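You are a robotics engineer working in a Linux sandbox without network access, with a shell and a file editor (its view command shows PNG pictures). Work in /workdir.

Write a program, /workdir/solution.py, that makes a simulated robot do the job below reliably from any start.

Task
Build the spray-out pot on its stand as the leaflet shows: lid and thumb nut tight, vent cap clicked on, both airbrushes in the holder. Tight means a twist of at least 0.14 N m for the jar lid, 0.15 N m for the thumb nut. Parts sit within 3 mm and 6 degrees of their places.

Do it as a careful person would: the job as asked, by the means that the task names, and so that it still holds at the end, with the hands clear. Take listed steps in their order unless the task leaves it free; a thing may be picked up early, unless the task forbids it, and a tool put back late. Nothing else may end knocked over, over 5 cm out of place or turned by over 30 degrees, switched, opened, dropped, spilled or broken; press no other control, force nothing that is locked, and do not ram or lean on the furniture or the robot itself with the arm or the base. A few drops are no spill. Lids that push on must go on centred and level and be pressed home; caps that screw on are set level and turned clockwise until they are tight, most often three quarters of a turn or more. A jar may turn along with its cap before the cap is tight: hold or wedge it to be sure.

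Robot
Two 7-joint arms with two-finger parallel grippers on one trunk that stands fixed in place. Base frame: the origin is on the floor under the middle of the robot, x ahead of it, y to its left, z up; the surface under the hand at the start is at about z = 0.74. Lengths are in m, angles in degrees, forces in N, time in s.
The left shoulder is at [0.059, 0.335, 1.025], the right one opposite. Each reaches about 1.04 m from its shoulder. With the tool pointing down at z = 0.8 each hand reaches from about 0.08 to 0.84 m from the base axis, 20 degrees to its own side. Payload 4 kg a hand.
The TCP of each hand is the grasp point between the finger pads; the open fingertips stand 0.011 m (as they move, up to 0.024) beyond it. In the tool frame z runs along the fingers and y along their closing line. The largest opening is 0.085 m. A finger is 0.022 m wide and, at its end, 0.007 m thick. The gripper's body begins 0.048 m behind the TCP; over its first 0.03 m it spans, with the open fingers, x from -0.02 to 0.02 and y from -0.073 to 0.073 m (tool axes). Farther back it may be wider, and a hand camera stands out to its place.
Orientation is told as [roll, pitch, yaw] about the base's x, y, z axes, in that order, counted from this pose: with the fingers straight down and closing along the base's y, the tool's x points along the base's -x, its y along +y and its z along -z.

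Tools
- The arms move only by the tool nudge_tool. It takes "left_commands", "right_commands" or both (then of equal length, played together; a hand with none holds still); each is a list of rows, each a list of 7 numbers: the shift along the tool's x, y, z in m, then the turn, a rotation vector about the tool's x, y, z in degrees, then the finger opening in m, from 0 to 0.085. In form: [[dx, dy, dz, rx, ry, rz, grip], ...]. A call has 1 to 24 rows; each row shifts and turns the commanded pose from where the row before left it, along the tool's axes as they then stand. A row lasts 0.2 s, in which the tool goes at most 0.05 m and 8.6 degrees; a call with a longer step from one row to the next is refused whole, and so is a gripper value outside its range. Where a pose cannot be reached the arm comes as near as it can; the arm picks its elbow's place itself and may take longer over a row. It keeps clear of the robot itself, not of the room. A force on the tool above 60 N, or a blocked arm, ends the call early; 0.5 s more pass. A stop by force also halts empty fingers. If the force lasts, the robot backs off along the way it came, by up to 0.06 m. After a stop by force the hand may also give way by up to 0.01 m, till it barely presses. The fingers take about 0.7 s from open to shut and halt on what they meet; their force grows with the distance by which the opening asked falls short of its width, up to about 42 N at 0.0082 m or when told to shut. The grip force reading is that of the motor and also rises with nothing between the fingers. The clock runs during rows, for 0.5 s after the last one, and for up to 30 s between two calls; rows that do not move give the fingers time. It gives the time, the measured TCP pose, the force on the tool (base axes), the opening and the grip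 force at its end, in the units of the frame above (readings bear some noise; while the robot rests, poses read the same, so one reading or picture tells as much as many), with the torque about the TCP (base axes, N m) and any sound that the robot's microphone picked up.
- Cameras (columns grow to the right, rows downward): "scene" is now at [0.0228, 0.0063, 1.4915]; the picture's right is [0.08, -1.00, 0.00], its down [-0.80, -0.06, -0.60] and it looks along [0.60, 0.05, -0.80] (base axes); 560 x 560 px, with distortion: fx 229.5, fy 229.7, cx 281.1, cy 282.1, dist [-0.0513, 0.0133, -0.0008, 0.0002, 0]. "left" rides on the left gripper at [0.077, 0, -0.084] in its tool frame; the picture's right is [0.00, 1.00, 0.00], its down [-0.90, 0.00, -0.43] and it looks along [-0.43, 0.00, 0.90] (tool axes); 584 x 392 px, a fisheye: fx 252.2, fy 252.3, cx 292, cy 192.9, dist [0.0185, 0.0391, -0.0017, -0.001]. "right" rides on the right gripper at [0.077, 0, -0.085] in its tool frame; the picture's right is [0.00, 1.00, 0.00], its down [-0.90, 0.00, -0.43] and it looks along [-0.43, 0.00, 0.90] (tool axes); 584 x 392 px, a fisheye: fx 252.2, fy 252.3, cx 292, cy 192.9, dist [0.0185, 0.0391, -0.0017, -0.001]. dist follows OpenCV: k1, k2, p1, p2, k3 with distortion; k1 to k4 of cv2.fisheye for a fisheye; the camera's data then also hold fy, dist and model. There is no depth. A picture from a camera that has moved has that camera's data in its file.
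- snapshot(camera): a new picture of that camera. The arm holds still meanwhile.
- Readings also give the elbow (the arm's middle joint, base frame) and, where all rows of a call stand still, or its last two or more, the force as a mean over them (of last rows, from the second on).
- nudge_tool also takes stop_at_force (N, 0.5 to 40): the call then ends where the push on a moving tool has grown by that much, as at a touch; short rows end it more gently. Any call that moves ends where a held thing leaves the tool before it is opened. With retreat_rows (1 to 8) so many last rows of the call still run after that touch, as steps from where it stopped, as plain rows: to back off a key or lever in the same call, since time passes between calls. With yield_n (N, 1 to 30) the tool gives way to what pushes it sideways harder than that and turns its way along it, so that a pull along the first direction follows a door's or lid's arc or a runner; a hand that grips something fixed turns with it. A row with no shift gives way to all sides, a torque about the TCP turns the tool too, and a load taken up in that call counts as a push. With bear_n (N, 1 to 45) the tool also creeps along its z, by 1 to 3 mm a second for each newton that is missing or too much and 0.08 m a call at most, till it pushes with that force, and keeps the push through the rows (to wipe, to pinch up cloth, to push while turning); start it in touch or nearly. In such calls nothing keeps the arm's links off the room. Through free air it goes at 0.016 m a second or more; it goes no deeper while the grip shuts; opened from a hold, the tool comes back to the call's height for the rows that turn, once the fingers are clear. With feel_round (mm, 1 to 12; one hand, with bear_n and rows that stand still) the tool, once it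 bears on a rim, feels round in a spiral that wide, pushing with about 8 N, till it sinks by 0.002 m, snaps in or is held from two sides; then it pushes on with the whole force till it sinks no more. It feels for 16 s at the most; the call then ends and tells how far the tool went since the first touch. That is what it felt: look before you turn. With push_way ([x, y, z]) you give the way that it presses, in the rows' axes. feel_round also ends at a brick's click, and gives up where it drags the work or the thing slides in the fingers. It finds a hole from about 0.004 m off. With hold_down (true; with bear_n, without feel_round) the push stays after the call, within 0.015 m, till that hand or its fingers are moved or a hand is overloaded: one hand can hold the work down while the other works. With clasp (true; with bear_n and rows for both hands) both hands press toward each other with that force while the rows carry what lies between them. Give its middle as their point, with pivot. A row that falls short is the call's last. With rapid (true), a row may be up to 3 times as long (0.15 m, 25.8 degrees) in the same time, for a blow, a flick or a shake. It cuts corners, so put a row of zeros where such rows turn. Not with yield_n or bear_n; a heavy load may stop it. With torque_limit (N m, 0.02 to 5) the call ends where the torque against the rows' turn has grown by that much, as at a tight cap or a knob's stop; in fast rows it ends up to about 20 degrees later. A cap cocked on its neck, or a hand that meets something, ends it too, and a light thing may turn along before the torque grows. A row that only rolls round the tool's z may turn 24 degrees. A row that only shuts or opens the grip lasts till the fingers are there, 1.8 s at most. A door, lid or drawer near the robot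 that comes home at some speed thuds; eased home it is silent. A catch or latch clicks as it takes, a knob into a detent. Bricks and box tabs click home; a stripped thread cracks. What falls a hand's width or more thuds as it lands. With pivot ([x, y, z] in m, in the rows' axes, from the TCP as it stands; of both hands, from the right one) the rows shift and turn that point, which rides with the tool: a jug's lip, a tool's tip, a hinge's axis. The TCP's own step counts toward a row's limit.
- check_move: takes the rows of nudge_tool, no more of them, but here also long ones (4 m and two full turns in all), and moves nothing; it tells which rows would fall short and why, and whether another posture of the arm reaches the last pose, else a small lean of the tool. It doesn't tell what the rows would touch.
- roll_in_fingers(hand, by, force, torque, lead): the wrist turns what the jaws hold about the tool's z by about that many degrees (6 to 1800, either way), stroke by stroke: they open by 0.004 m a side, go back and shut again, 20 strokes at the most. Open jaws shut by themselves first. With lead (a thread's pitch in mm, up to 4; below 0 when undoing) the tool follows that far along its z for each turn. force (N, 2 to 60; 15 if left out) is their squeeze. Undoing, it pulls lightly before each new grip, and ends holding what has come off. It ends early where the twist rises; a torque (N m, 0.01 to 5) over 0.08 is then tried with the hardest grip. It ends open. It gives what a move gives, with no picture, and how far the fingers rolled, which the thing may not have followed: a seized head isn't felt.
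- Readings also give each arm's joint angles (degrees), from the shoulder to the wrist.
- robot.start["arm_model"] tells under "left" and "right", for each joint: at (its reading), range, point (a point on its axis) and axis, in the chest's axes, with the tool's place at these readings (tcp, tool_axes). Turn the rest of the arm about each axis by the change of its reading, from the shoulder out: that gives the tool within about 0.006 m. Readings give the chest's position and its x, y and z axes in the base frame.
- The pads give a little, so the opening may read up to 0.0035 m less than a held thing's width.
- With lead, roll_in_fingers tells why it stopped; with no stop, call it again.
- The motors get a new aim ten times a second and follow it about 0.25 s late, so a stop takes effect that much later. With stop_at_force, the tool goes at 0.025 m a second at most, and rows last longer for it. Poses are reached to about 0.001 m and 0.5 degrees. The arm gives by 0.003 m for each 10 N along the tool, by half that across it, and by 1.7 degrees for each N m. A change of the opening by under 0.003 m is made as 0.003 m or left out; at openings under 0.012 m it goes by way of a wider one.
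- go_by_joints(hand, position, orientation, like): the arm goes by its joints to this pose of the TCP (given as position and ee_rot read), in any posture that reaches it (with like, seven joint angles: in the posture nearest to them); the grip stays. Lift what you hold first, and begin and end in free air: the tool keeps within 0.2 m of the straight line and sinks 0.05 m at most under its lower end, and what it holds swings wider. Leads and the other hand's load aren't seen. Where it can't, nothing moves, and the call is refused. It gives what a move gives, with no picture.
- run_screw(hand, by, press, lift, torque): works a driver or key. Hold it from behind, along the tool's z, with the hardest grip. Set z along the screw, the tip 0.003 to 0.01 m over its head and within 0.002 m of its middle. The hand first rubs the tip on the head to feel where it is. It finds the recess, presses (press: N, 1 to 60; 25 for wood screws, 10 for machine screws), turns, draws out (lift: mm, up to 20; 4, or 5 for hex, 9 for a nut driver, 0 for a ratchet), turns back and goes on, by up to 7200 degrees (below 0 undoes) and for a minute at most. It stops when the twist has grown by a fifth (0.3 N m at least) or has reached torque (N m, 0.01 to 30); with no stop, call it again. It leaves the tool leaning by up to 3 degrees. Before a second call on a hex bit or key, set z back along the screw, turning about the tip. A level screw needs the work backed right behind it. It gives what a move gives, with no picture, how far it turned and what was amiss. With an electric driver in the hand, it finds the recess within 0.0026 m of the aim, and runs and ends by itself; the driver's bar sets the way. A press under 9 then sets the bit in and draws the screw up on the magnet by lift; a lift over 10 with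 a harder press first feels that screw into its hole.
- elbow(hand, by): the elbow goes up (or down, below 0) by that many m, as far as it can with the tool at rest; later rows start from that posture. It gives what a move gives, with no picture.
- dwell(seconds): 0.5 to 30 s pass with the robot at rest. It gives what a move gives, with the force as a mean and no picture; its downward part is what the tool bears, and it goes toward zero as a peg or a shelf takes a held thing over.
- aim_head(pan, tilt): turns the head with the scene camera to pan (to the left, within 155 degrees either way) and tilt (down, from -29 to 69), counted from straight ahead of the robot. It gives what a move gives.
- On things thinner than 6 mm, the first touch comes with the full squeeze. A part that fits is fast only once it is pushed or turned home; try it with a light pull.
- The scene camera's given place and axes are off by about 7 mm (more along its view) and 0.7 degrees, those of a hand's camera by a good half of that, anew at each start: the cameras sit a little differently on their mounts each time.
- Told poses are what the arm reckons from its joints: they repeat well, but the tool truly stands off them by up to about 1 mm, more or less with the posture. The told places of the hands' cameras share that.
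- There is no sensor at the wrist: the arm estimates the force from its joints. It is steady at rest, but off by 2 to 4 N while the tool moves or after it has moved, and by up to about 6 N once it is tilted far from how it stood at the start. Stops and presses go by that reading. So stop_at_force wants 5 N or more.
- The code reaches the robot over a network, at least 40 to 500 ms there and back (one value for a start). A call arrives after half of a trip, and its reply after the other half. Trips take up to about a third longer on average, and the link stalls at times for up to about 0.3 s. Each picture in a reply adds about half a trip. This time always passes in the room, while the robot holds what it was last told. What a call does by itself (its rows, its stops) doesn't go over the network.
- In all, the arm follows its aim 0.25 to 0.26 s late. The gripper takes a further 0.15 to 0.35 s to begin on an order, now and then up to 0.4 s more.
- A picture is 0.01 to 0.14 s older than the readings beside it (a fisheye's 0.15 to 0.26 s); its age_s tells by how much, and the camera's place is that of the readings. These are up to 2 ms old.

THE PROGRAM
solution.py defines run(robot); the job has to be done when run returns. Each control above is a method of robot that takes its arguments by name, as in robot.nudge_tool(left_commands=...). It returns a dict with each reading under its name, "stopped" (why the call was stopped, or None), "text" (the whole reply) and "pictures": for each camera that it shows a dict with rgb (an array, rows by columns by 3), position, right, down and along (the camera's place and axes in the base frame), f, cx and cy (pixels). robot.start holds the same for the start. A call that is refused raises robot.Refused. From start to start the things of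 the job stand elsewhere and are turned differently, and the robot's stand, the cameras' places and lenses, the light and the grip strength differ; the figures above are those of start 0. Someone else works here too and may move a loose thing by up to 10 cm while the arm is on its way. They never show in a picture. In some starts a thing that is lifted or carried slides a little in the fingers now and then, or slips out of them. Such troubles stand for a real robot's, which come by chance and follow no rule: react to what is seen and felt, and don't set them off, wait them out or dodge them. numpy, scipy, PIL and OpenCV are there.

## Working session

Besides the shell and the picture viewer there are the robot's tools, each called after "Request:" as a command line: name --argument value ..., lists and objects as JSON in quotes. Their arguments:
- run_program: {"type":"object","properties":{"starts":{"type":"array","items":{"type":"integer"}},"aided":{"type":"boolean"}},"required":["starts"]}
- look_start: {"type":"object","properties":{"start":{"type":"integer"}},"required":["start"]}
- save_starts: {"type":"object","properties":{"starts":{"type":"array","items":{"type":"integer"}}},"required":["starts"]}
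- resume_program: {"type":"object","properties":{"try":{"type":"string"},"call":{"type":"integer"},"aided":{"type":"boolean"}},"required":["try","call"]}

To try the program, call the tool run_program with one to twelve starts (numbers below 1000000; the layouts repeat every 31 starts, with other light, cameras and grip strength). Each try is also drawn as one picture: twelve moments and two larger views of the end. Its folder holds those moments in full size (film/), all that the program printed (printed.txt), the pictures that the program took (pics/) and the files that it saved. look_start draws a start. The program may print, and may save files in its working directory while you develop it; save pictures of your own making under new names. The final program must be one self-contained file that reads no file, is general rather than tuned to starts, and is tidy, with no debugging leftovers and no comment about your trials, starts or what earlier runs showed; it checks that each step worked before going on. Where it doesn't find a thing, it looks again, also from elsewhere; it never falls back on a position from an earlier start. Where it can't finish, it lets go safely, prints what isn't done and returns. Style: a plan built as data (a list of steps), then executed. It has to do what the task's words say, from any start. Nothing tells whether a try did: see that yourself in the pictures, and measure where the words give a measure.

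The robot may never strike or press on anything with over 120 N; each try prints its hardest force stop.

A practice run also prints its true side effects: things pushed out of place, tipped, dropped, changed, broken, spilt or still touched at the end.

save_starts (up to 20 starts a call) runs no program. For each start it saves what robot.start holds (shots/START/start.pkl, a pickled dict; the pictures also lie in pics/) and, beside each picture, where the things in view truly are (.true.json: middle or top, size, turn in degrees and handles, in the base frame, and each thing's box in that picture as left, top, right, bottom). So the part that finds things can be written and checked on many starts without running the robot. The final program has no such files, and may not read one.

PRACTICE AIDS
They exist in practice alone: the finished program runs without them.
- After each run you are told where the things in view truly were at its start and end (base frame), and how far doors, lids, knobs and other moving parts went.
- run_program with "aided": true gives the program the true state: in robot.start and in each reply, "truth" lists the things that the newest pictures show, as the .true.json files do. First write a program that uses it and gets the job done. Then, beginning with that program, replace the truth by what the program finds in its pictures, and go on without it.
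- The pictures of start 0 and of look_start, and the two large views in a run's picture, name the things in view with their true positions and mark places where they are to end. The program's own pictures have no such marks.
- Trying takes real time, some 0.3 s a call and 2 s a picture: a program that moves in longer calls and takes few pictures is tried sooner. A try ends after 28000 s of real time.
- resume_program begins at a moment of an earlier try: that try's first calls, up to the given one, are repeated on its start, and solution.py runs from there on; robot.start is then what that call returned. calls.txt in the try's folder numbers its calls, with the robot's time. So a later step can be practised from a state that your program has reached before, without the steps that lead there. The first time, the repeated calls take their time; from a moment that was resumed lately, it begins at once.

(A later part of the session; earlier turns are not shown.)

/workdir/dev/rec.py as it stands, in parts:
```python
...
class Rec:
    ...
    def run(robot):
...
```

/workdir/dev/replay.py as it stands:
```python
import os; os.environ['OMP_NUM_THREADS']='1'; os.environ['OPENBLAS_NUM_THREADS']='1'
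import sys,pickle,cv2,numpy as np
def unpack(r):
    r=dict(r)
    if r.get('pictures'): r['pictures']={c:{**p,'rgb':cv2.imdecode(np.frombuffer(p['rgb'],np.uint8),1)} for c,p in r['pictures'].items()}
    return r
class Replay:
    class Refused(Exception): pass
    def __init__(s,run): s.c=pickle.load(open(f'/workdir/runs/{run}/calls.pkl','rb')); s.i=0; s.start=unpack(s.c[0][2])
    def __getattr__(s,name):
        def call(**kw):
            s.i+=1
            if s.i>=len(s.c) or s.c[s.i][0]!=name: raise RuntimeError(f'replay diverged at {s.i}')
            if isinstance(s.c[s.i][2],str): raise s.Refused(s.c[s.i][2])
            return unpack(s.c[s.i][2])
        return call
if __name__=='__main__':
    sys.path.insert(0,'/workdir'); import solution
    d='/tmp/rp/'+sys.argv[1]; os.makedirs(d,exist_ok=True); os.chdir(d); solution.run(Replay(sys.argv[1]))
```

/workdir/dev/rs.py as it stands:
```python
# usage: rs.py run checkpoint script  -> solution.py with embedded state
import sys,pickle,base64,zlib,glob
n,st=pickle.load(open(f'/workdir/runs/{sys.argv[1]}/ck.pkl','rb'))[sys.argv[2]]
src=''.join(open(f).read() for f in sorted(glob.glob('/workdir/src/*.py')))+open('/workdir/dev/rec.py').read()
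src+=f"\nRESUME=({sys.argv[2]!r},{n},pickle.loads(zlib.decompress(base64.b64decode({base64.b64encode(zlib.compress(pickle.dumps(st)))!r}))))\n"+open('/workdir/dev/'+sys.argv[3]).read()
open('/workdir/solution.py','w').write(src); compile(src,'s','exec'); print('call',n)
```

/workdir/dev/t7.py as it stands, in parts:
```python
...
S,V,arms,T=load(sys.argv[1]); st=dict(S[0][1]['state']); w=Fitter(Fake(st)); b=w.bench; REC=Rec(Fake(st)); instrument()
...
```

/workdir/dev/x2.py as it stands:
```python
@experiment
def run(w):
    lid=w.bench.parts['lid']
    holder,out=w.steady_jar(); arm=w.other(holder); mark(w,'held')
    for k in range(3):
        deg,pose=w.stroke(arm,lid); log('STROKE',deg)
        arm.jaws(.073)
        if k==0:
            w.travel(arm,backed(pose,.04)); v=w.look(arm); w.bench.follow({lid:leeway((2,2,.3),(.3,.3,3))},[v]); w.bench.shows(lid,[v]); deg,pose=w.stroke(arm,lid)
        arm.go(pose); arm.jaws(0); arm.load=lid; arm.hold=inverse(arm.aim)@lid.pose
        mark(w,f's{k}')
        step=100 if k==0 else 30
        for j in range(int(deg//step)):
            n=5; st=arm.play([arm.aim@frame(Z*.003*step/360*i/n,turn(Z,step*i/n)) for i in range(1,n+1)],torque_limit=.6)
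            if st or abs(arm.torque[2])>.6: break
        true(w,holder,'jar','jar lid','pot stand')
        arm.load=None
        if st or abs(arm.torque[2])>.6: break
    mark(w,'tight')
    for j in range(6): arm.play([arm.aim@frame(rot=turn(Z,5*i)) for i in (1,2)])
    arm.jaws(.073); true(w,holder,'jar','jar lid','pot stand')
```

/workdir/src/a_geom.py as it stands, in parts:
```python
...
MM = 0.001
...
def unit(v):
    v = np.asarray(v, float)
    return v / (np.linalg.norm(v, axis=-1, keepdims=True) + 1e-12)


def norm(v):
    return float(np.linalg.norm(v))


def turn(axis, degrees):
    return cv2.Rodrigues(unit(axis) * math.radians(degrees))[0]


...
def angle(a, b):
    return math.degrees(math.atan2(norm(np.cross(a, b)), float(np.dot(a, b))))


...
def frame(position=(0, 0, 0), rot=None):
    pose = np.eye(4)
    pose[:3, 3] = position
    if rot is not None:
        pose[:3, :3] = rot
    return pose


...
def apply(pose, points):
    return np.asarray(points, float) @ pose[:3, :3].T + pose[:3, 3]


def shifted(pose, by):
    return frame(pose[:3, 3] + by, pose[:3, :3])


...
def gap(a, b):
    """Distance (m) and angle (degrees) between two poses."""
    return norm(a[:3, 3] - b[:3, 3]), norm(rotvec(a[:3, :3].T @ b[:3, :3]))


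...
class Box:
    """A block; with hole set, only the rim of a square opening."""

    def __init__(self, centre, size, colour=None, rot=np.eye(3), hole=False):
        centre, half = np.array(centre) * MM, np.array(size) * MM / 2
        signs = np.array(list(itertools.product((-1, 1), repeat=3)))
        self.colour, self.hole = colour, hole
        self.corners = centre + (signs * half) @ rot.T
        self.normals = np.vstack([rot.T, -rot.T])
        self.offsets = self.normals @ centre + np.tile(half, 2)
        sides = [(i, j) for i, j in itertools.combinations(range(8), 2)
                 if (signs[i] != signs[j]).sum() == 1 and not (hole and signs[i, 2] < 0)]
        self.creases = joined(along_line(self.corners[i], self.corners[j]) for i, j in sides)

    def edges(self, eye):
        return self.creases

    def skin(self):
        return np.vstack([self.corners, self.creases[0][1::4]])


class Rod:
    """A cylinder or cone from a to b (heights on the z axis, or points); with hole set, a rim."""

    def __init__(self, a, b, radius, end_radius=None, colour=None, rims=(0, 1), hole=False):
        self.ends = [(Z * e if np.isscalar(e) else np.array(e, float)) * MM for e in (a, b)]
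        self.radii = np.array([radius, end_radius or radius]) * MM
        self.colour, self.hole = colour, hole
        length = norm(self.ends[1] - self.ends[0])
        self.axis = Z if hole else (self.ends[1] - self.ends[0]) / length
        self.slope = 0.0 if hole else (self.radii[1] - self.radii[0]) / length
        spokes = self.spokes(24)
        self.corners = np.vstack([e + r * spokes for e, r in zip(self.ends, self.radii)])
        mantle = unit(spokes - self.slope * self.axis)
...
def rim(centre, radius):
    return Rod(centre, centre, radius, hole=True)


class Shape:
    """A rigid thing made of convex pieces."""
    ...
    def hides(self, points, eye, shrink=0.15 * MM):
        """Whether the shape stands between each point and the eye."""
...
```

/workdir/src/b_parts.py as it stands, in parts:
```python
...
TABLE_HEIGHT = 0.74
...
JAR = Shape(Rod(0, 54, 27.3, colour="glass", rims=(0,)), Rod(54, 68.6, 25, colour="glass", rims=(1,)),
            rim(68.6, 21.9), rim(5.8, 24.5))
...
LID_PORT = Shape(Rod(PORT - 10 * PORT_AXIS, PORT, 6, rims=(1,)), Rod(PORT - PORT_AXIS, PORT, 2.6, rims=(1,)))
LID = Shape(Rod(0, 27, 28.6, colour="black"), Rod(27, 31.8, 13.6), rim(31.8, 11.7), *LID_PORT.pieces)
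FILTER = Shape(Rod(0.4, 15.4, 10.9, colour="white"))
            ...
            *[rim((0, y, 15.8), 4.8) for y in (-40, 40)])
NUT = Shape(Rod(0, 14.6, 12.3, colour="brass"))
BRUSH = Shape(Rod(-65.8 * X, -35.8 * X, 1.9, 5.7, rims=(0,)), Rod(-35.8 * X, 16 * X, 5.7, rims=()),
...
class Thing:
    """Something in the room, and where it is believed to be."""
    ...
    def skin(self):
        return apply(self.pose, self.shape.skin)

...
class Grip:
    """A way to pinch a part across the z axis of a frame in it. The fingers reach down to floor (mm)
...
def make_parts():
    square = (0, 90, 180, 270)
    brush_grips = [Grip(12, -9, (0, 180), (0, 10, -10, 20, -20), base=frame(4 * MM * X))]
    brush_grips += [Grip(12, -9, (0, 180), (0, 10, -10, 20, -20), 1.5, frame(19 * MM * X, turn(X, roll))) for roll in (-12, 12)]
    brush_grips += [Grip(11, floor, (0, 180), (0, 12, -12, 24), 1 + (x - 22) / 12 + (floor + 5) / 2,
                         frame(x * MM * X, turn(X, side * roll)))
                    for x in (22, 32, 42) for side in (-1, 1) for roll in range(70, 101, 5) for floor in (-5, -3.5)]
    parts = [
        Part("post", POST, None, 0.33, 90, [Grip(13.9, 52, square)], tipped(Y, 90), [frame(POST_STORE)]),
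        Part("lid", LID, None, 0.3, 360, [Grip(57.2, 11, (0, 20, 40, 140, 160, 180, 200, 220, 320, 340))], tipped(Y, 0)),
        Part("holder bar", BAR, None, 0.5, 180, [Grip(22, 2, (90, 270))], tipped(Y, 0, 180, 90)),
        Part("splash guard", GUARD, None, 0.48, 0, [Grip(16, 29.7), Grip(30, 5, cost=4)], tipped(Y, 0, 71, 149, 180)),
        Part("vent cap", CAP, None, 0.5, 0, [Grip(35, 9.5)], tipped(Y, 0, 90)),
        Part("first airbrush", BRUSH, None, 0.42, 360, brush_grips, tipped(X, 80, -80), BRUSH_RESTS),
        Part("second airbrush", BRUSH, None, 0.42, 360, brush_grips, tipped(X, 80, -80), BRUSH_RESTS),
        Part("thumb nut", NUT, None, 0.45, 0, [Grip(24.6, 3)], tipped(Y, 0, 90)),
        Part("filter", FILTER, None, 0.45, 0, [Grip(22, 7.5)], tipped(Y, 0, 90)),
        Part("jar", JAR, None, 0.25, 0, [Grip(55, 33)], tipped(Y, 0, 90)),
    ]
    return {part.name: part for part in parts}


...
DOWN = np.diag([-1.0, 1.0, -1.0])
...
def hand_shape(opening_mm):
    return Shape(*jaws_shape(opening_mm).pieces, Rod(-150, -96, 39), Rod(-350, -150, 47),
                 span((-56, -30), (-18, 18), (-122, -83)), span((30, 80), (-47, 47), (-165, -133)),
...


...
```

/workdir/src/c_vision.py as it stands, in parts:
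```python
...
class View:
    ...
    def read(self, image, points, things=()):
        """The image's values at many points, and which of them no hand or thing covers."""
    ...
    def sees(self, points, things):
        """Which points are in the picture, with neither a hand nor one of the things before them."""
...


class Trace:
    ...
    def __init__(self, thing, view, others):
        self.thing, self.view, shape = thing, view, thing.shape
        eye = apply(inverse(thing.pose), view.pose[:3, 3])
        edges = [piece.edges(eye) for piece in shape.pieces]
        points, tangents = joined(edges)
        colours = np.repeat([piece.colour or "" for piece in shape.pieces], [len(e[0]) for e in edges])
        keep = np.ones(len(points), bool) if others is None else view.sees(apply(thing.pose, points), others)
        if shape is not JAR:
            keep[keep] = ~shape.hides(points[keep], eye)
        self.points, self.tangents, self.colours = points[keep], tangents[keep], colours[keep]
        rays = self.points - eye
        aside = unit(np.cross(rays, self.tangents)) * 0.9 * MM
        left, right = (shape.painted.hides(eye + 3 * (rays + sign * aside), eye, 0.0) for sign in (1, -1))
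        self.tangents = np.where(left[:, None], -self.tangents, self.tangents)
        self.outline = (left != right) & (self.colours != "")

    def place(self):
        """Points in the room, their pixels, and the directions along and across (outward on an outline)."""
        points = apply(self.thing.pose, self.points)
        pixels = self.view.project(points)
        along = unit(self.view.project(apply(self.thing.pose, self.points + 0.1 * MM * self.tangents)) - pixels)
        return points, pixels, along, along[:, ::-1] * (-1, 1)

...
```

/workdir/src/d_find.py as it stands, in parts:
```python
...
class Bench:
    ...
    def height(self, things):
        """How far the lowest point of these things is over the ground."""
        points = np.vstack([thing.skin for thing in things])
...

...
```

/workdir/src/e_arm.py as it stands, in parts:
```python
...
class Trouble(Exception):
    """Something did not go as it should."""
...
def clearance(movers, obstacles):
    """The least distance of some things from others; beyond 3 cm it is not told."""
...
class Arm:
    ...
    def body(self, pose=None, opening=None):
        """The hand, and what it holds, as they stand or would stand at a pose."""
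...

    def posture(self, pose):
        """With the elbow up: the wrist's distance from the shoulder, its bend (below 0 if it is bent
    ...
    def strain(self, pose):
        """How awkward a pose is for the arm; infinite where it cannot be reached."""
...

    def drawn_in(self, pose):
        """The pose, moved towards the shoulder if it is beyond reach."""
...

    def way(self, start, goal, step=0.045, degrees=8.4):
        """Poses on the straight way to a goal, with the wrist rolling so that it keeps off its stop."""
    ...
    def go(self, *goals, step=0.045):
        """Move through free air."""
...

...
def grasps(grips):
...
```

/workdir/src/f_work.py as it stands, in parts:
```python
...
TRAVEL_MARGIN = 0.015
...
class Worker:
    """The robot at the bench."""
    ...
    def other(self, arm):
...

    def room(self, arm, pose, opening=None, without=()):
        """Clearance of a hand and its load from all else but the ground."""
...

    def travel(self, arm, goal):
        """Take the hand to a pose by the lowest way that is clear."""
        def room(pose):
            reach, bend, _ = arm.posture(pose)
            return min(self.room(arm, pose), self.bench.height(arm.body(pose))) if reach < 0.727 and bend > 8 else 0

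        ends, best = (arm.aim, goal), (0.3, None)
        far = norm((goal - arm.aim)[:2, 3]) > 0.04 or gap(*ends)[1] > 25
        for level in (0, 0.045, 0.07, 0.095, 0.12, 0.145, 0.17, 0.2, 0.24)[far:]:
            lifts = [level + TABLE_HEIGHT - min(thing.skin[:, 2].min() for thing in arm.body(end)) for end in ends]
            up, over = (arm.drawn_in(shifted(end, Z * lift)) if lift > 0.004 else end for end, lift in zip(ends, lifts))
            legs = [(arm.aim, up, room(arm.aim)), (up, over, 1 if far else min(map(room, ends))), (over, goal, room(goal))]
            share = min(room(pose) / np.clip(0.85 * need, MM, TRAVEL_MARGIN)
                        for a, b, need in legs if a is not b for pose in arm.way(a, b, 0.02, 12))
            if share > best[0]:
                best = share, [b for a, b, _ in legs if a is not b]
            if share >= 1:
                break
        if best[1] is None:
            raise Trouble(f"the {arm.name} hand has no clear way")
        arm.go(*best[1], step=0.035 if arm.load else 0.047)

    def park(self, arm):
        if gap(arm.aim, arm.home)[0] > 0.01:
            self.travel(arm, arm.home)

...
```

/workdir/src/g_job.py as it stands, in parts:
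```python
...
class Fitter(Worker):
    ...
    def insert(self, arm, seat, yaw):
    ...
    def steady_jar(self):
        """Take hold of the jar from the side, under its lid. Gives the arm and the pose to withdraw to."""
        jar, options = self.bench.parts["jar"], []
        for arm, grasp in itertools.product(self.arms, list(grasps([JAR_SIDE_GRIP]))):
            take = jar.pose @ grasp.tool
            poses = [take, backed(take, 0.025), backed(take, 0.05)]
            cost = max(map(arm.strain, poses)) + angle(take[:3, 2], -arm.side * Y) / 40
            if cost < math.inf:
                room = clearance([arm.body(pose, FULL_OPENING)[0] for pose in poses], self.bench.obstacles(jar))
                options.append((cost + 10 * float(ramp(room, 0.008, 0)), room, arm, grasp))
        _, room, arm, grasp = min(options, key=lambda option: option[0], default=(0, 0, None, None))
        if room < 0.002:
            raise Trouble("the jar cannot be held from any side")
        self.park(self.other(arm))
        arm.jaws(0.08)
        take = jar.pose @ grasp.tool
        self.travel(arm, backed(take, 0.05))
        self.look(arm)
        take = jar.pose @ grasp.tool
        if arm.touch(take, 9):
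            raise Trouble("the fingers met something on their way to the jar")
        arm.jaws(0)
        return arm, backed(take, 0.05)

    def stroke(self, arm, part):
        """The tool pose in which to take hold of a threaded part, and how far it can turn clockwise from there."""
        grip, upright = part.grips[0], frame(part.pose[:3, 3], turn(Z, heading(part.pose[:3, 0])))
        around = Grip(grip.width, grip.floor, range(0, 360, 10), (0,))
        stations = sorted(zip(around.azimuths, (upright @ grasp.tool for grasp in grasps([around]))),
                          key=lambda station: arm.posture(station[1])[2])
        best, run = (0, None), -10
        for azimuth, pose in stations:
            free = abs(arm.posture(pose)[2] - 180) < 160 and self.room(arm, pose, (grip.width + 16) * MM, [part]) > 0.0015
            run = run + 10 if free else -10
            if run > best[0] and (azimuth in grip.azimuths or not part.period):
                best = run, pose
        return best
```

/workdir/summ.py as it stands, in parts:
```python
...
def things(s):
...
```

```bash
cd /workdir/dev && cat t7.py; cat > t10.py <<'EOF'
import sys,os
os.environ['OMP_NUM_THREADS']='1'
sys.path.insert(0,'/workdir'); import solution as S
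from replay import Replay
import numpy as np
old=S.Worker.travel
def tr(w,arm,goal):
    try: return old(w,arm,goal)
    except S.Trouble:
        print('goal',goal[:3,3],arm.posture(goal),w.room(arm,goal))
        for h in (-.04,-.03,-.02,-.01,0,.01,.02,.04,.06,.1):
            p=S.shifted(goal,h*S.Z); print(h,round(w.room(arm,p)*1000,1),round(1000*S.clearance(arm.body(p),w.other(arm).body()),1))
        raise
S.Worker.travel=tr
os.makedirs('/tmp/rp/x',exist_ok=True); os.chdir('/tmp/rp/x'); S.run(Replay(sys.argv[1]))
EOF
python3 t10.py 012_start7 2>&1 | tail -22
```

```text
from h import *
exec(open('rec.py').read())
# dry run of planning with a kinematic fake robot
class Fake:
    class Refused(Exception): pass
    def __init__(s,st): s.start=st
S,V,arms,T=load(sys.argv[1]); st=dict(S[0][1]['state']); w=Fitter(Fake(st)); b=w.bench; REC=Rec(Fake(st)); instrument()
b.find_board([V[0],V[6]]); b.calibrate(V); b.find_leaflet(V)
for p in b.parts.values(): b.find(p,V)
for a in w.arms: a.aim=a.home; print(a.posture(a.home))
for seat in (Seat('jar','stand',(0,62,12),15),Seat('splash guard','jar',(0,0,42),27),Seat('lid','jar',(0,0,58),18,True),Seat('filter','lid',(0,0,26),6),Seat('vent cap','lid',(0,0,27),15),
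        Seat('post','stand',(0,-58,12),26),Seat('holder bar','post',(0,0,85),22.5),Seat('thumb nut','post',(0,0,97),7,True),Seat('first airbrush','holder bar',(0,40,32),17),Seat('second airbrush','holder bar',(0,-40,32),17)):
    p=b.parts[seat.part]; t=w.target(seat)
    if seat.part=='second airbrush' and len(sys.argv)>2:
        a=w.arms[1];print(describe(p),a.load)
        for g in list(grasps(p))[5:10]: print([ (o.name,round(1000*clearance(a.body(q@g.tool,op),[o]),1)) for q,op in ((p.pose,.034),(t,.024)) for o in b.obstacles(p) if clearance(a.body(q@g.tool,op),[o])<.012],clearance(a.body(p.pose@g.tool,.015),[p]),a.strain(p.pose@g.tool),a.strain(t@g.tool))
    m=w.choose(p,alike(t,0 if seat.threaded else p.period),1 if seat.threaded else 100)
    if not m and p.shape is BRUSH: m=w.choose(p,alike(t,0))
    if m:
        a=m.arm; a.opening=m.opening; t0=time.process_time()
        Arm.go=lambda a,*g,step=0: (log('  go',[x[:3,3] for x in g],sum(len(a.way(u,v,step)) for u,v in zip([a.aim,*g],g))),a.believe(g[-1]))
        w.travel(a,backed(p.pose@m.grasp.tool,standoff(p,m.grasp.tool))); a.load=p;a.hold=inverse(m.grasp.tool);a.opening=m.grasp.width;a.believe(shifted(p.pose@m.grasp.tool,.03*Z))
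        w.travel(a,shifted(m.target,Z*MM*(seat.depth+10))@m.grasp.tool); t1=time.process_time()
        w.look=lambda a: log('  look',a.name,a.posture(a.aim),apply(a.aim,CAMERA[:3,3])-p.centre)
        class FV: pose=a.aim@CAMERA
        w.look_at(p,[w.other(a)],[FV],30); log('  time',t1-t0,time.process_time()-t1)
        a.load=None
        for a in w.arms: a.aim=a.home
    p.pose=t
print('\n'.join(l for l in LOG if not l.startswith('FIND')))
-0.03 3.8 3.8
-0.02 3.9 3.9
-0.01 8.4 8.4
0 14.3 14.3
0.01 18.4 18.4
0.02 20.4 20.4
0.04 23.9 23.9
0.06 30.0 30.0
0.1 30.0 30.0
ution.py", line 1473, in run
    try: body(w); CK['end']=(REC.n,state(w))
         ~~~~^^^
  File "/workdir/solution.py", line 1493, in run
    w.travel(arm,backed(pose,.04)); v=w.look(arm); w.bench.follow({lid:leeway((2,2,.3),(.3,.3,3))},[v]); w.bench.shows(lid,[v]); deg,pose=w.stroke(arm,lid)
    ~~~~~~~~^^^^^^^^^^^^^^^^^^^^^^
  File "/workdir/dev/t10.py", line 8, in tr
    try: return old(w,arm,goal)
                ~~~^^^^^^^^^^^^
  File "/workdir/solution.py", line 1071, in travel
    raise Trouble(f"the {arm.name} hand has no clear way")
solution.Trouble: the right hand has no clear way
```

```bash
cd /workdir/dev && cat >> t10.py <<'EOF'
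EOF
sed -i 's/^        raise$/        print("start",arm.posture(arm.aim),w.room(arm,arm.aim))\n        for lv in (.05,.1):\n            print([(round(w.room(arm,p)*1000),np.round(arm.posture(p),2).tolist()) for p in arm.way(arm.aim,arm.drawn_in(S.shifted(goal,lv*S.Z)),.06,30)])\n        raise/' t10.py; python3 t10.py 012_start7 2>&1 | head -14
```

```text
goal [0.5623 0.1642 0.8894] (0.7298029785216015, 95.83173823205995, 323.3487283512207) 0.014298071581747632
-0.04 4.6 4.6
-0.03 3.8 3.8
-0.02 3.9 3.9
-0.01 8.4 8.4
0 14.3 14.3
0.01 18.4 18.4
0.02 20.4 20.4
0.04 23.9 23.9
0.06 30.0 30.0
0.1 30.0 30.0
start (0.4436383797136836, 70.34355928831295, 305.7032014301507) 0.03
[(30, [0.44, 68.84, 303.05]), (30, [0.45, 67.53, 301.06]), (30, [0.46, 66.58, 300.06]), (30, [0.48, 66.18, 300.17]), (30, [0.5, 66.47, 301.33]), (30, [0.53, 67.56, 303.44]), (30, [0.56, 69.56, 306.33]), (30, [0.6, 72.6, 309.88]), (30, [0.64, 76.95, 313.96]), (30, [0.68, 83.25, 318.48]), (30, [0.72, 94.19, 323.35])]
[(30, [0.45, 69.64, 303.07]), (30, [0.46, 69.13, 301.18]), (30, [0.47, 69.0, 300.43]), (30, [0.49, 69.46, 300.95]), (30, [0.52, 70.66, 302.65]), (30, [0.56, 72.76, 305.39]), (30, [0.59, 75.93, 308.97]), (30, [0.63, 80.45, 313.25]), (30, [0.67, 87.01, 318.08]), (30, [0.72, 98.54, 323.35])]
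```

```bash
cd /workdir/dev && cat > t9.py <<'EOF'
from h import *
for pitch,floor in ((80,20),(70,22),(60,22),(50,22),(-45,24),(-52,24)):
    g=next(grasps([Grip(55,floor,(0,),(pitch,))])); H=Thing('h',hand_shape(55),frame((0,0,.012))@g.tool)
    print(pitch,floor,'lowest',[round(apply(H.pose,p.corners)[:,2].min()*1000) for p in H.shape.pieces[:5]+H.shape.pieces[10:]],'lid', round(1000*min(clearance([H],[Thing('l',LID,frame((0,0,.07),turn(Z,a)))]) for a in range(0,360,10)),1))
    for fl,op in ((12,70),):
        print('   ',fl,op,[round(1000*clearance([Thing('t',hand_shape(op),frame((0,0,.070))@q.tool)],[H])) for q in grasps([Grip(57,fl,range(0,190,10),(0,))])])
EOF
python3 t9.py; cd ..; python3 - <<'EOF'
from summ import things
import numpy as np
for s in range(31):
    T=things(s); T=list(T.values()) if isinstance(T,dict) else T
    st=[t for t in T if t['name']=='pot stand'][0]; c=np.array(st['centre']); j=c+[0,.062,0]
    print(s,np.round(c[:2],2),[(t['name'].split()[-1],*np.round((np.array(t['centre'])-j)[:2]*100).astype(int).tolist()) for t in T if t['name'] in('vent filter','holder bar','red-handled airbrush','vent cap','thumb nut') and np.linalg.norm((np.array(t['centre'])-j)[:2])<.2 and t['centre'][0]<j[0]+.08])
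EOF
```

```text
80 20 lowest [32, 36, 36, 31, 37, 39, 25, 26, 6, 99, 127, 93] lid 8.1
    12 70 [19, 15, 15, 14, 13, 13, 8, 7, 7, 7, 7, 7, 8, 13, 12, 14, 15, 15, 15]
70 22 lowest [34, 40, 44, 41, 52, 53, 47, 58, 27, 125, 144, 114] lid 4.4
    12 70 [12, 9, 7, 6, 4, 4, -3, -9, -9, -7, -9, -9, -3, 4, 3, 6, 7, 8, 8]
60 22 lowest [34, 41, 50, 48, 64, 64, 68, 88, 47, 146, 156, 129] lid 2.0
    12 70 [-7, -7, -7, -5, -2, -7, -13, -18, -15, -15, -15, -18, -13, -7, -2, -3, -3, -5, -4]
50 22 lowest [34, 41, 56, 55, 76, 74, 87, 116, 66, 164, 165, 143] lid 0.6
    12 70 [-10, -10, -12, -15, -18, -19, -16, -17, -19, -18, -19, -18, -16, -19, -18, -15, -14, -16, -15]
-45 24 lowest [36, 44, 61, 61, 83, 81, 98, 131, 138, 95, 52, 76] lid -0.7
    12 70 [-10, -11, -8, -11, -9, -11, -13, -19, -16, -16, -16, -19, -14, -12, -9, -11, -8, -5, 0]
-52 24 lowest [36, 43, 57, 56, 75, 74, 85, 112, 132, 76, 36, 59] lid -0.1
    12 70 [4, -2, -6, -5, -6, -8, -14, -14, -12, -11, -12, -14, -14, -8, -6, -5, -6, -2, 4]
0 [0.61 0.  ] []
1 [0.56 0.05] [('filter', -9, -3)]
2 [0.61 0.05] [('filter', -8, 15)]
3 [0.61 0.05] [('filter', -8, -7)]
4 [0.61 0.05] [('filter', -9, -11), ('airbrush', -16, -9), ('nut', 6, 9)]
5 [ 0.56 -0.1 ] []
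6 [0.56 0.1 ] [('filter', -3, 8), ('bar', 5, 14)]
7 [0.56 0.1 ] [('filter', -10, -11)]
8 [0.61 0.  ] []
9 [ 0.56 -0.1 ] [('filter', 1, 11)]
10 [0.56 0.05] []
11 [0.56 0.  ] [('cap', 6, 9)]
12 [ 0.56 -0.1 ] [('filter', 3, 12)]
13 [ 0.61 -0.05] [('filter', -10, 0), ('cap', 7, 12)]
14 [ 0.56 -0.05] []
15 [ 0.56 -0.05] []Traceback (most recent call last):
  File "<stdin>", line 5, in <module>
IndexError: list index out of range
```

```bash
cd /workdir && python3 - <<'EOF'
import re
s=open('src/g_job.py').read()
s=s.replace("""            cost = max(map(arm.strain, poses)) + angle(take[:3, 2], -arm.side * Y) / 40
""","""            over = frame(apply(jar.pose, 0.135 * Z), turn(Z, 180) @ DOWN)
            cost = max(map(arm.strain, poses)) + 2 * self.other(arm).strain(over) + angle(take[:3, 2], -arm.side * Y) / 60
""")
open('src/g_job.py','w').write(s)
EOF
sed -i 's/Grip(57.2, 11, (0, 20/Grip(57.2, 12, (0, 20/' src/b_parts.py; sed -i 's/\.073/.070/g' dev/x2.py; sed -i 's/(grip.width + 16)/(grip.width + 13)/' src/g_job.py; python3 dev/rs.py 010_start7 post x2.py
```

```text
call 112
```

Request:
resume_program --try "010_start7" --call 112 --aided true

```text
start 7: the program ran to its end; ended at 198 s after 2 calls; force stops 0; side effects: none; picture: runs/013_start7/film.png
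truly, at the start (base frame, m): jar middle [0.763, 0.38, 0.778], turned 152.0 degrees; splash guard middle [0.489, 0.401, 0.765], turned -38.0 degrees; vent filter middle [0.462, 0.054, 0.752], turned 114.0 degrees; square post middle [0.708, -0.15, 0.8], turned -90.0 degrees; holder bar middle [0.717, -0.022, 0.754], turned 70.0 degrees; red-handled airbrush middle [0.452, -0.102, 0.751], turned 39.0 degrees; red-handled airbrush middle [0.542, -0.243, 0.75], turned 35.0 degrees; jar lid middle [0.583, 0.401, 0.763], turned 92.0 degrees; vent cap middle [0.691, 0.282, 0.756], turned 60.0 degrees; thumb nut middle [0.679, -0.11, 0.753], turned 113.0 degrees; pot stand middle [0.563, 0.1, 0.765], turned -90.0 degrees; pot board middle [0.608, 0.1, 0.751], turned -90.0 degrees; ink middle [0.488, -0.395, 0.777], turned -90.0 degrees; fixative middle [0.558, -0.43, 0.777], turned -90.0 degrees; pot leaflet middle [0.872, 0.049, 0.873], turned -89.0 degrees; thinner middle [0.493, -0.465, 0.777], turned -90.0 degrees
truly, at the end (base frame, m): jar middle [0.563, 0.163, 0.792], turned 94.0 degrees; splash guard middle [0.563, 0.163, 0.819], turned -69.0 degrees; vent filter middle [0.462, 0.054, 0.752], turned 114.0 degrees; square post middle [0.708, -0.15, 0.8], turned -90.0 degrees; holder bar middle [0.717, -0.022, 0.754], turned 70.0 degrees; red-handled airbrush middle [0.452, -0.102, 0.751], turned 39.0 degrees; red-handled airbrush middle [0.542, -0.243, 0.75], turned 35.0 degrees; jar lid middle [0.565, 0.161, 0.838], turned 58.0 degrees; vent cap middle [0.691, 0.282, 0.756], turned 60.0 degrees; thumb nut middle [0.679, -0.11, 0.753], turned 113.0 degrees; pot stand middle [0.563, 0.1, 0.765], turned -90.0 degrees; pot board middle [0.608, 0.1, 0.751],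 turned -90.0 degrees; pot leaflet middle [0.872, 0.049, 0.873], turned -89.0 degrees; pad box middle [0.523, 0.605, 0.754], turned -2.0 degrees; polish tin middle [0.513, 0.685, 0.753], turned -90.0 degrees; ink middle [0.488, -0.395, 0.777], turned -90.0 degrees
Traceback (most recent call last):
  File "solution.py", line 1474, in run
    try: body(w); CK['end']=(REC.n,state(w))
         ~~~~^^^
  File "solution.py", line 1489, in run
    holder,out=w.steady_jar(); arm=w.other(holder); mark(w,'held')
               ~~~~~~~~~~~~^^
  File "solution.py", line 1376, in steady_jar
    self.travel(arm, backed(take, 0.05))
    ~~~~~~~~~~~^^^^^^^^^^^^^^^^^^^^^^^^^
  File "solution.py", line 1071, in travel
    raise Trouble(f"the {arm.name} hand has no clear way")
<run_path>.Trouble: the right hand has no clear way
```

```bash
cd /workdir && cat runs/013_start7/log.txt | cut -c1-260
```

```text
  #113 t196.4 nudge l n8  [0.3596, 0.4201, 1.0299] [-0.1, 0.2, 70.0] F [0.1, -1.0, -1.3] T [0.26, 0.06, 0.28] op 0.07 0.0 
  #114 t198.4 nudge r n1  [0.5653, 0.0182, 0.8875] [-0.2, 51.0, -90.0] F [-1.5, 1.9, -0.7] T [-0.29, -0.11, -0.04] op 0.0799 0.2 
Traceback (most recent call last):
  File "solution.py", line 1474, in run
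    try: body(w); CK['end']=(REC.n,state(w))
         ~~~~^^^
  File "solution.py", line 1489, in run
    holder,out=w.steady_jar(); arm=w.other(holder); mark(w,'held')
               ~~~~~~~~~~~~^^
  File "solution.py", line 1376, in steady_jar
    self.travel(arm, backed(take, 0.05))
    ~~~~~~~~~~~^^^^^^^^^^^^^^^^^^^^^^^^^
  File "solution.py", line 1071, in travel
    raise Trouble(f"the {arm.name} hand has no clear way")
<run_path>.Trouble: the right hand has no clear way
```

```bash
cd /workdir/dev && sed -i "s/print('goal',goal\[:3,3\],/print('goal',goal[:3,3],goal[:3,2],/" t10.py && python3 t10.py 013_start7 2>&1 | head -14
```

```text
goal [0.5053 0.1791 0.801 ] [ 0.9465 -0.2667 -0.1818] (0.6383079548078492, 82.82646929885394, 40.64707319156995) 0.02141520411840534
-0.04 4.7 30.0
-0.03 5.2 30.0
-0.02 8.6 30.0
-0.01 17.6 30.0
0 21.4 30.0
0.01 21.6 30.0
0.02 20.6 30.0
0.04 24.1 30.0
0.06 24.7 30.0
0.1 30.0 30.0
start (0.5228268559583638, 54.95253478243198, 305.86095570764934) 0.03
[(30, [0.49, 45.98, 283.14]), (30, [0.47, 37.46, 262.57]), (30, [0.44, 29.85, 245.89]), (30, [0.42, 24.15, 235.44]), (30, [0.41, -21.83, 231.34]), (30, [0.4, -23.58, 226.98]), (23, [0.41, -28.22, 216.29]), (14, [0.42, -34.17, 199.82]), (13, [0.43, 40.59, 179.95]), (19, [0.45, 47.21, 158.26]), (19, [0.48, 53.98, 135.6]), (15, [0.52, 60.94, 112.43]), (15, [0.55, 68.12, 89.07]), (19, [0.59, 75.52, 65.79]), (25, [0.63, 83.15, 42.96])]
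[(30, [0.49, 46.1, 282.54]), (30, [0.47, 37.54, 261.02]), (30, [0.44, 29.6, 242.91]), (30, [0.42, 23.06, 231.0]), (30, [0.41, -19.49, 227.7]), (30, [0.41, -20.38, 227.39]), (30, [0.41, -24.98, 220.11]), (30, [0.42, -31.4, 205.15]), (30, [0.43, 38.48, 185.67]), (30, [0.46, 45.8, 163.84]), (23, [0.48, 53.2, 140.8]), (19, [0.51, 60.68, 117.16]), (20, [0.55, 68.24, 93.3]), (25, [0.58, 75.88, 69.52]), (30, [0.62, 83.61, 46.17])]
```

```bash
cd /workdir && python3 - <<'EOF'
s=open('src/f_work.py').read()
a=s.index("    def travel(self"); b=s.index("    def park(self")
s=s[:a]+'''    def route(self, arm, start, goal):
        """The lowest way between two poses that is clear: the share of the wanted room that it has, and its corners."""
        def room(pose):
            reach, bend, _ = arm.posture(pose)
            return min(self.room(arm, pose), self.bench.height(arm.body(pose))) if reach < 0.727 and bend > 8 else 0

        ends, best = (start, goal), (0.0, [])
        far = norm((goal - start)[:2, 3]) > 0.04 or gap(*ends)[1] > 25
        for level in (0, 0.045, 0.07, 0.095, 0.12, 0.145, 0.17, 0.2, 0.24)[far:]:
            lifts = [level + TABLE_HEIGHT - min(thing.skin[:, 2].min() for thing in arm.body(end)) for end in ends]
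            up, over = (arm.drawn_in(shifted(end, Z * lift)) if lift > 0.004 else end for end, lift in zip(ends, lifts))
            legs = [(start, up, room(start)), (up, over, 1 if far else min(map(room, ends))), (over, goal, room(goal))]
            share = min(room(pose) / np.clip(0.85 * need, MM, TRAVEL_MARGIN)
                        for a, b, need in legs if a is not b for pose in arm.way(a, b, 0.02, 12))
            if share > best[0]:
                best = min(share, 1), [b for a, b, _ in legs if a is not b]
            if share >= 1:
                break
        return best

    def travel(self, arm, goal):
        """Take the hand to a pose, by way of its home if need be."""
        share, corners = self.route(arm, arm.aim, goal)
        if share < 0.6:
            (out, there), (back, onward) = self.route(arm, arm.aim, arm.home), self.route(arm, arm.home, goal)
            if min(out, back) > share:
                share, corners = min(out, back), there + onward
        if share < 0.3:
            raise Trouble(f"the {arm.name} hand has no clear way")
        arm.go(*corners, step=0.035 if arm.load else 0.047)

'''+s[b:]
open('src/f_work.py','w').write(s)
EOF
python3 dev/rs.py 010_start7 post x2.py; cd dev; python3 t10.py 013_start7 2>&1 | tail -3
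```

```text
call 112
                                           ^^^^^^^^^^^^^^^^^^^^^^^^^^^^^^^^^^^^^^^^^^^^^^^
RuntimeError: replay diverged at 3
```

Request:
resume_program --try "010_start7" --call 112 --aided true

```text
start 7: the program ran to its end; ended at 278 s after 46 calls; force stops 0; side effects: p jar is still touched; picture: runs/014_start7/film.png
truly, at the start (base frame, m): jar middle [0.763, 0.38, 0.778], turned 152.0 degrees; splash guard middle [0.489, 0.401, 0.765], turned -38.0 degrees; vent filter middle [0.462, 0.054, 0.752], turned 114.0 degrees; square post middle [0.708, -0.15, 0.8], turned -90.0 degrees; holder bar middle [0.717, -0.022, 0.754], turned 70.0 degrees; red-handled airbrush middle [0.452, -0.102, 0.751], turned 39.0 degrees; red-handled airbrush middle [0.542, -0.243, 0.75], turned 35.0 degrees; jar lid middle [0.583, 0.401, 0.763], turned 92.0 degrees; vent cap middle [0.691, 0.282, 0.756], turned 60.0 degrees; thumb nut middle [0.679, -0.11, 0.753], turned 113.0 degrees; pot stand middle [0.563, 0.1, 0.765], turned -90.0 degrees; pot board middle [0.608, 0.1, 0.751], turned -90.0 degrees; ink middle [0.488, -0.395, 0.777], turned -90.0 degrees; fixative middle [0.558, -0.43, 0.777], turned -90.0 degrees; pot leaflet middle [0.872, 0.049, 0.873], turned -89.0 degrees; thinner middle [0.493, -0.465, 0.777], turned -90.0 degrees
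truly, at the end (base frame, m): jar middle [0.563, 0.162, 0.793], turned 85.0 degrees; splash guard middle [0.564, 0.162, 0.82], turned -77.0 degrees; vent filter middle [0.462, 0.053, 0.752], turned 113.0 degrees; square post middle [0.708, -0.15, 0.8], turned -90.0 degrees; holder bar middle [0.717, -0.022, 0.754], turned 70.0 degrees; red-handled airbrush middle [0.452, -0.102, 0.751], turned 39.0 degrees; red-handled airbrush middle [0.542, -0.243, 0.75], turned 35.0 degrees; jar lid middle [0.563, 0.163, 0.834], turned -131.0 degrees; vent cap middle [0.691, 0.282, 0.756], turned 60.0 degrees; thumb nut middle [0.679, -0.11, 0.753], turned 113.0 degrees; pot stand middle [0.563, 0.1, 0.765], turned -90.0 degrees; pot board middle [0.608, 0.1, 0.751], turned -90.0 degrees; pot leaflet middle [0.872, 0.049, 0.873], turned -89.0 degrees; pad box middle [0.523, 0.605, 0.754], turned -2.0 degrees
```

```bash
cd /workdir && cat runs/014_start7/log.txt | cut -c1-260
```

```text
  #113 t196.4 nudge l n8  [0.3596, 0.4201, 1.0299] [-0.1, 0.2, 70.0] F [0.1, -1.0, -1.3] T [0.26, 0.06, 0.28] op 0.07 0.0 
  #114 t198.4 nudge r n1  [0.5653, 0.0182, 0.8875] [-0.2, 51.0, -90.0] F [-1.5, 1.9, -0.7] T [-0.29, -0.11, -0.04] op 0.0799 0.2 
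  #115 t206.3 nudge r n24  [0.4641, 0.0135, 0.9002] [42.2, 43.4, -142.9] F [3.2, -1.5, -2.0] T [-0.39, 0.12, 0.1] op 0.0799 0.1 
  #116 t208.3 nudge r n7  [0.5047, 0.179, 0.8017] [1.0, 79.7, 165.4] F [1.5, 1.4, -0.1] T [-0.28, 0.23, -0.37] op 0.0799 0.1 
  #118 snap right
  #119 t212.4 nudge r n11 {'stop_at_force': 9} [0.5528, 0.1649, 0.7911] [3.8, 79.7, 168.1] F [1.1, 1.2, -2.5] T [-0.49, -0.16, -0.09] op 0.0799 0.2 
  #120 t214.5 nudge r n1  [0.5523, 0.1647, 0.791] [3.5, 79.8, 167.8] F [0.9, 0.8, -2.4] T [-0.36, -0.18, -0.17] op 0.054 39.4 
===== held 120 t 214.5
STROKE 300
  #121 t215.4 nudge l n1  [0.3604, 0.4197, 1.0295] [0.1, 0.3, 70.0] F [-0.2, 0.6, -1.3] T [-0.03, -0.08, 0.14] op 0.07 0.1 
  #122 t221.0 nudge l n24  [0.5277, 0.2078, 0.9429] [-0.2, -0.2, -93.0] F [-2.0, 0.2, 0.0] T [-0.14, -0.3, 0.08] op 0.07 0.0 
  #123 t222.8 nudge l n6  [0.5625, 0.1627, 0.8908] [-0.2, -0.2, -51.8] F [-1.2, -1.1, -0.1] T [0.02, -0.11, 0.15] op 0.07 0.0 
  #125 snap left
SHOWS lid True [0.44] [562.9 162.  819.4] tilt 0.4 yaw 147.3 err [ 0.1 -0.3 -1.2] true tilt 0 yaw 58.0
  #126 t225.0 nudge l n1  [0.5631, 0.1626, 0.8505] [0.2, 0.2, -52.4] F [-1.6, 0.9, 0.0] T [-0.23, -0.19, 0.18] op 0.07 0.1 
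  #127 t227.0 nudge l n1  [0.5629, 0.1629, 0.8504] [0.2, 0.2, -52.4] F [-1.9, 0.9, 0.0] T [-0.22, -0.23, 0.15] op 0.0573 39.5 
===== s0 127 t 227.0
  #128 t228.7 nudge l n5 {'torque_limit': 0.6} [0.5635, 0.1627, 0.8496] [0.0, 0.2, -152.8] F [-1.8, -0.1, -0.1] T [-0.13, -0.05, 0.23] op 0.0573 39.1 
  #129 t230.9 nudge l n5 {'torque_limit': 0.6} [0.563, 0.1627, 0.8484] [0.3, 0.1, 107.4] F [-2.3, 0.4, -1.8] T [-0.24, -0.17, 0.46] op 0.0573 39.4 
  #130 t233.2 nudge l n5 {'torque_limit': 0.6} [0.5631, 0.1628, 0.8478] [0.1, 0.1, 7.4] F [0.0, 0.3, 0.5] T [0.04, -0.09, 0.2] op 0.0573 39.1 
  #131 snap right
   TRUE jar [0.563, 0.163, 0.792] 94.0 0
   TRUE jar lid [0.565, 0.164, 0.835] 117.0 0
   TRUE pot stand [0.563, 0.1, 0.765] -90.0 0
STROKE 240
  #132 t234.7 nudge l n1  [0.5631, 0.1628, 0.8479] [0.1, 0.1, 7.5] F [0.1, 0.8, 0.6] T [-0.02, -0.08, 0.21] op 0.07 0.0 
  #133 t240.1 nudge l n24  [0.563, 0.1624, 0.8473] [0.0, 0.0, -154.1] F [-0.6, 0.8, -0.7] T [-0.11, -0.08, -0.02] op 0.07 0.1 
  #134 t241.7 nudge l n5  [0.563, 0.1631, 0.8481] [0.0, -0.1, -112.8] F [-0.1, 1.4, -0.3] T [-0.17, -0.03, 0.32] op 0.07 0.2 
  #135 t243.4 nudge l n1  [0.5632, 0.163, 0.8477] [0.0, -0.1, -112.9] F [-0.8, 1.2, 0.0] T [-0.16, -0.08, 0.28] op 0.0573 39.5 
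===== s1 135 t 243.4
  #136 t245.0 nudge l n5 {'torque_limit': 0.6} [0.5633, 0.1629, 0.8475] [0.0, -0.1, -142.9] F [-0.5, 1.3, 0.7] T [-0.12, -0.08, 0.18] op 0.0573 38.7 
  #137 t246.6 nudge l n5 {'torque_limit': 0.6} [0.5632, 0.1626, 0.8472] [0.1, -0.1, -172.8] F [-1.1, 2.3, 2.3] T [-0.14, -0.05, 0.29] op 0.0573 39.8 
  #138 t248.2 nudge l n5 {'torque_limit': 0.6} [0.5632, 0.1626, 0.8469] [0.1, -0.1, 157.1] F [-0.8, 1.5, 3.0] T [-0.16, -0.11, 0.18] op 0.0573 39.4 
  #139 t249.8 nudge l n5 {'torque_limit': 0.6} [0.5631, 0.1624, 0.8465] [0.2, 0.0, 127.1] F [-0.8, 1.7, 1.8] T [-0.15, 0.08, 0.12] op 0.0573 39.3 
  #140 t251.4 nudge l n5 {'torque_limit': 0.6} [0.563, 0.1624, 0.8463] [0.2, 0.0, 97.4] F [-0.7, 1.6, 3.3] T [-0.18, -0.07, 0.25] op 0.0573 39.0 
  #141 t253.0 nudge l n5 {'torque_limit': 0.6} [0.5628, 0.1623, 0.846] [0.0, -0.1, 67.2] F [0.0, 2.4, 6.6] T [-0.22, 0.39, 0.26] op 0.0573 39.4 
  #142 t254.6 nudge l n5 {'torque_limit': 0.6} [0.563, 0.1625, 0.8458] [0.2, 0.0, 37.2] F [0.0, 1.2, 5.5] T [-0.07, 0.13, 0.36] op 0.0573 39.3 
  #143 t256.2 nudge l n5 {'torque_limit': 0.6} [0.563, 0.1627, 0.8455] [0.1, 0.0, 7.5] F [-2.0, 1.4, 5.5] T [0.02, -0.25, 0.47] op 0.0573 39.7 
  #144 snap right
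   TRUE jar [0.563, 0.163, 0.792] 94.0 0
   TRUE jar lid [0.561, 0.164, 0.833] -123.0 0
   TRUE pot stand [0.563, 0.1, 0.765] -90.0 0
STROKE 300
  #145 t258.0 nudge l n1  [0.563, 0.1626, 0.8455] [0.1, 0.0, 7.6] F [-0.8, 0.8, 0.7] T [0.03, -0.31, 0.24] op 0.07 0.1 
  #146 t263.5 nudge l n24  [0.5634, 0.1626, 0.8437] [-0.1, 0.0, -152.8] F [-2.6, 0.7, -0.6] T [-0.24, -0.37, 0.1] op 0.07 0.1 
  #147 t266.5 nudge l n12  [0.5638, 0.1632, 0.8445] [0.1, 0.0, -52.8] F [-1.8, -0.7, 0.0] T [0.15, -0.45, 0.14] op 0.07 0.0 
  #148 t268.1 nudge l n1  [0.5634, 0.1626, 0.8443] [0.0, 0.0, -52.8] F [-1.0, -0.6, 0.3] T [0.17, -0.27, 0.16] op 0.0573 39.7 
===== s2 148 t 268.1
  #149 t269.3 nudge l n5 {'torque_limit': 0.6} [0.5629, 0.1621, 0.8444] [-0.1, 0.0, -59.2] F [-0.6, 1.4, 0.6] T [-0.17, 0.01, 0.11] op 0.0573 40.1 stopped in row 3 (left hand): the torque grew by the amount asked
  #150 snap right
   TRUE jar [0.563, 0.162, 0.792] 88.0 0
   TRUE jar lid [0.561, 0.163, 0.834] -127.0 0
   TRUE pot stand [0.563, 0.1, 0.765] -90.0 0
===== tight 150 t 269.3
  #151 t270.4 nudge l n2  [0.5629, 0.1623, 0.8447] [-0.2, 0.0, -67.5] F [-1.6, -0.5, 1.5] T [0.14, -0.02, 0.9] op 0.058 39.9 
  #152 t271.4 nudge l n2  [0.5628, 0.1611, 0.8442] [-0.2, 0.0, -78.6] F [-0.5, -0.7, 1.3] T [0.05, 0.11, 0.48] op 0.0573 39.7 
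  #153 t272.4 nudge l n2  [0.5628, 0.1616, 0.8446] [0.0, -0.1, -87.2] F [-0.3, -2.8, 0.6] T [0.18, -0.02, 1.2] op 0.0564 37.7 
  #154 t273.4 nudge l n2  [0.5633, 0.1627, 0.8449] [-0.2, 0.0, -97.7] F [-1.9, -0.2, -0.4] T [0.19, 0.02, 1.07] op 0.0575 39.5 
  #155 t274.4 nudge l n2  [0.5624, 0.1593, 0.8448] [0.3, 0.0, -108.0] F [-1.2, -2.0, -0.9] T [-0.13, 0.04, 1.03] op 0.058 39.9 
  #156 t275.5 nudge l n2  [0.5619, 0.1572, 0.8466] [0.4, -0.2, -117.3] F [-3.2, -4.3, -0.9] T [-0.18, -0.12, 1.49] op 0.0573 38.9 
  #157 t277.6 nudge l n1  [0.5616, 0.1556, 0.8463] [0.8, 0.3, -116.1] F [1.2, 1.3, -2.0] T [-0.19, 0.19, 0.31] op 0.0708 0.0 left hand out of reach, approached as far as the arm can: row 1 (row 1: the arm can't take that pose from this posture; short by 0.0 m 
  #158 snap right
   TRUE jar [0.563, 0.162, 0.793] 85.0 2
   TRUE jar lid [0.563, 0.163, 0.834] -131.0 2
   TRUE pot stand [0.563, 0.1, 0.765] -90.0 0
```

```bash
cd /workdir && python3 - <<'EOF'
s=open('src/a_geom.py').read()
s=s.replace('''    """A block; with hole set, only the rim of a square opening."""

''','''    """A block; with hole set, only the rim of a square opening."""
    soft = False

''')
s=s.replace('''(heights on the z axis, or points); with hole set, a rim."""

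    def __init__(self, a, b, radius, end_radius=None, colour=None, rims=(0, 1), hole=False):''','''(heights on the z axis, or points); with hole set, a rim.
    The edges of a soft one show only where they are part of the outline."""

    def __init__(self, a, b, radius, end_radius=None, colour=None, rims=(0, 1), hole=False, soft=False):''')
s=s.replace('''        self.colour, self.hole = colour, hole
        length''','''        self.colour, self.hole, self.soft = colour, hole, soft
        length''')
open('src/a_geom.py','w').write(s)
s=open('src/c_vision.py').read()
a=s.index('        colours = np.repeat('); b=s.index('    def place(self)')
s=s[:a]+'''        kinds = np.repeat([(bool(p.colour), p.soft) for p in shape.pieces], [len(e[0]) for e in edges], axis=0)
        keep = np.ones(len(points), bool) if others is None else view.sees(apply(thing.pose, points), others)
        if shape is not JAR:
            keep[keep] = ~shape.hides(points[keep], eye)
        points, tangents, (painted, soft) = points[keep], tangents[keep], kinds[keep].T
        aside = unit(np.cross(points - eye, tangents)) * 0.9 * MM
        left, right = (shape.painted.hides(eye + 3 * (points - eye + sign * aside), eye, 0.0) for sign in (1, -1))
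        outline = (left != right) & painted
        keep = outline | ~soft
        self.points, self.outline = points[keep], outline[keep]
        self.tangents = np.where(left[:, None], -tangents, tangents)[keep]

'''+s[b:]
open('src/c_vision.py','w').write(s)
s=open('src/b_parts.py').read()
s=s.replace('''NUT = Shape(Rod(0, 14.6, 12.3, colour="brass"))''','''NUT = Shape(Rod(0, 12, 12.3, colour="brass", rims=(0,)), Rod(12, 14.5, 12.3, 11, "brass", rims=(1,), soft=True))''')
s=s.replace('''LID = Shape(Rod(0, 27, 28.6, colour="black"), Rod(27, 31.8, 13.6), rim(31.8, 11.7), *LID_PORT.pieces)''','''LID = Shape(Rod(0, 25, 28.6, colour="black", rims=(0,)), Rod(25, 26.5, 28.6, 27.5, "black", rims=(1,), soft=True),
            Rod(26.5, 31.8, 13.6), rim(31.8, 11.7), *LID_PORT.pieces)''')
open('src/b_parts.py','w').write(s)
EOF
cat dev/t8.py; cd dev; python3 t8.py "thumb nut" 010_start7 010_start13
```

```text
from h import *
IM=[]
for run in sys.argv[2:]:
    for c,b,p,V in cases(run,lambda c:c['kind']=='shows' and c['part'] in sys.argv[1].split(',')):
        IM+=[crop(v,p,b.things(),300) for v in V[:3]]
C.save('o.png',C.grid(IM,6))
```

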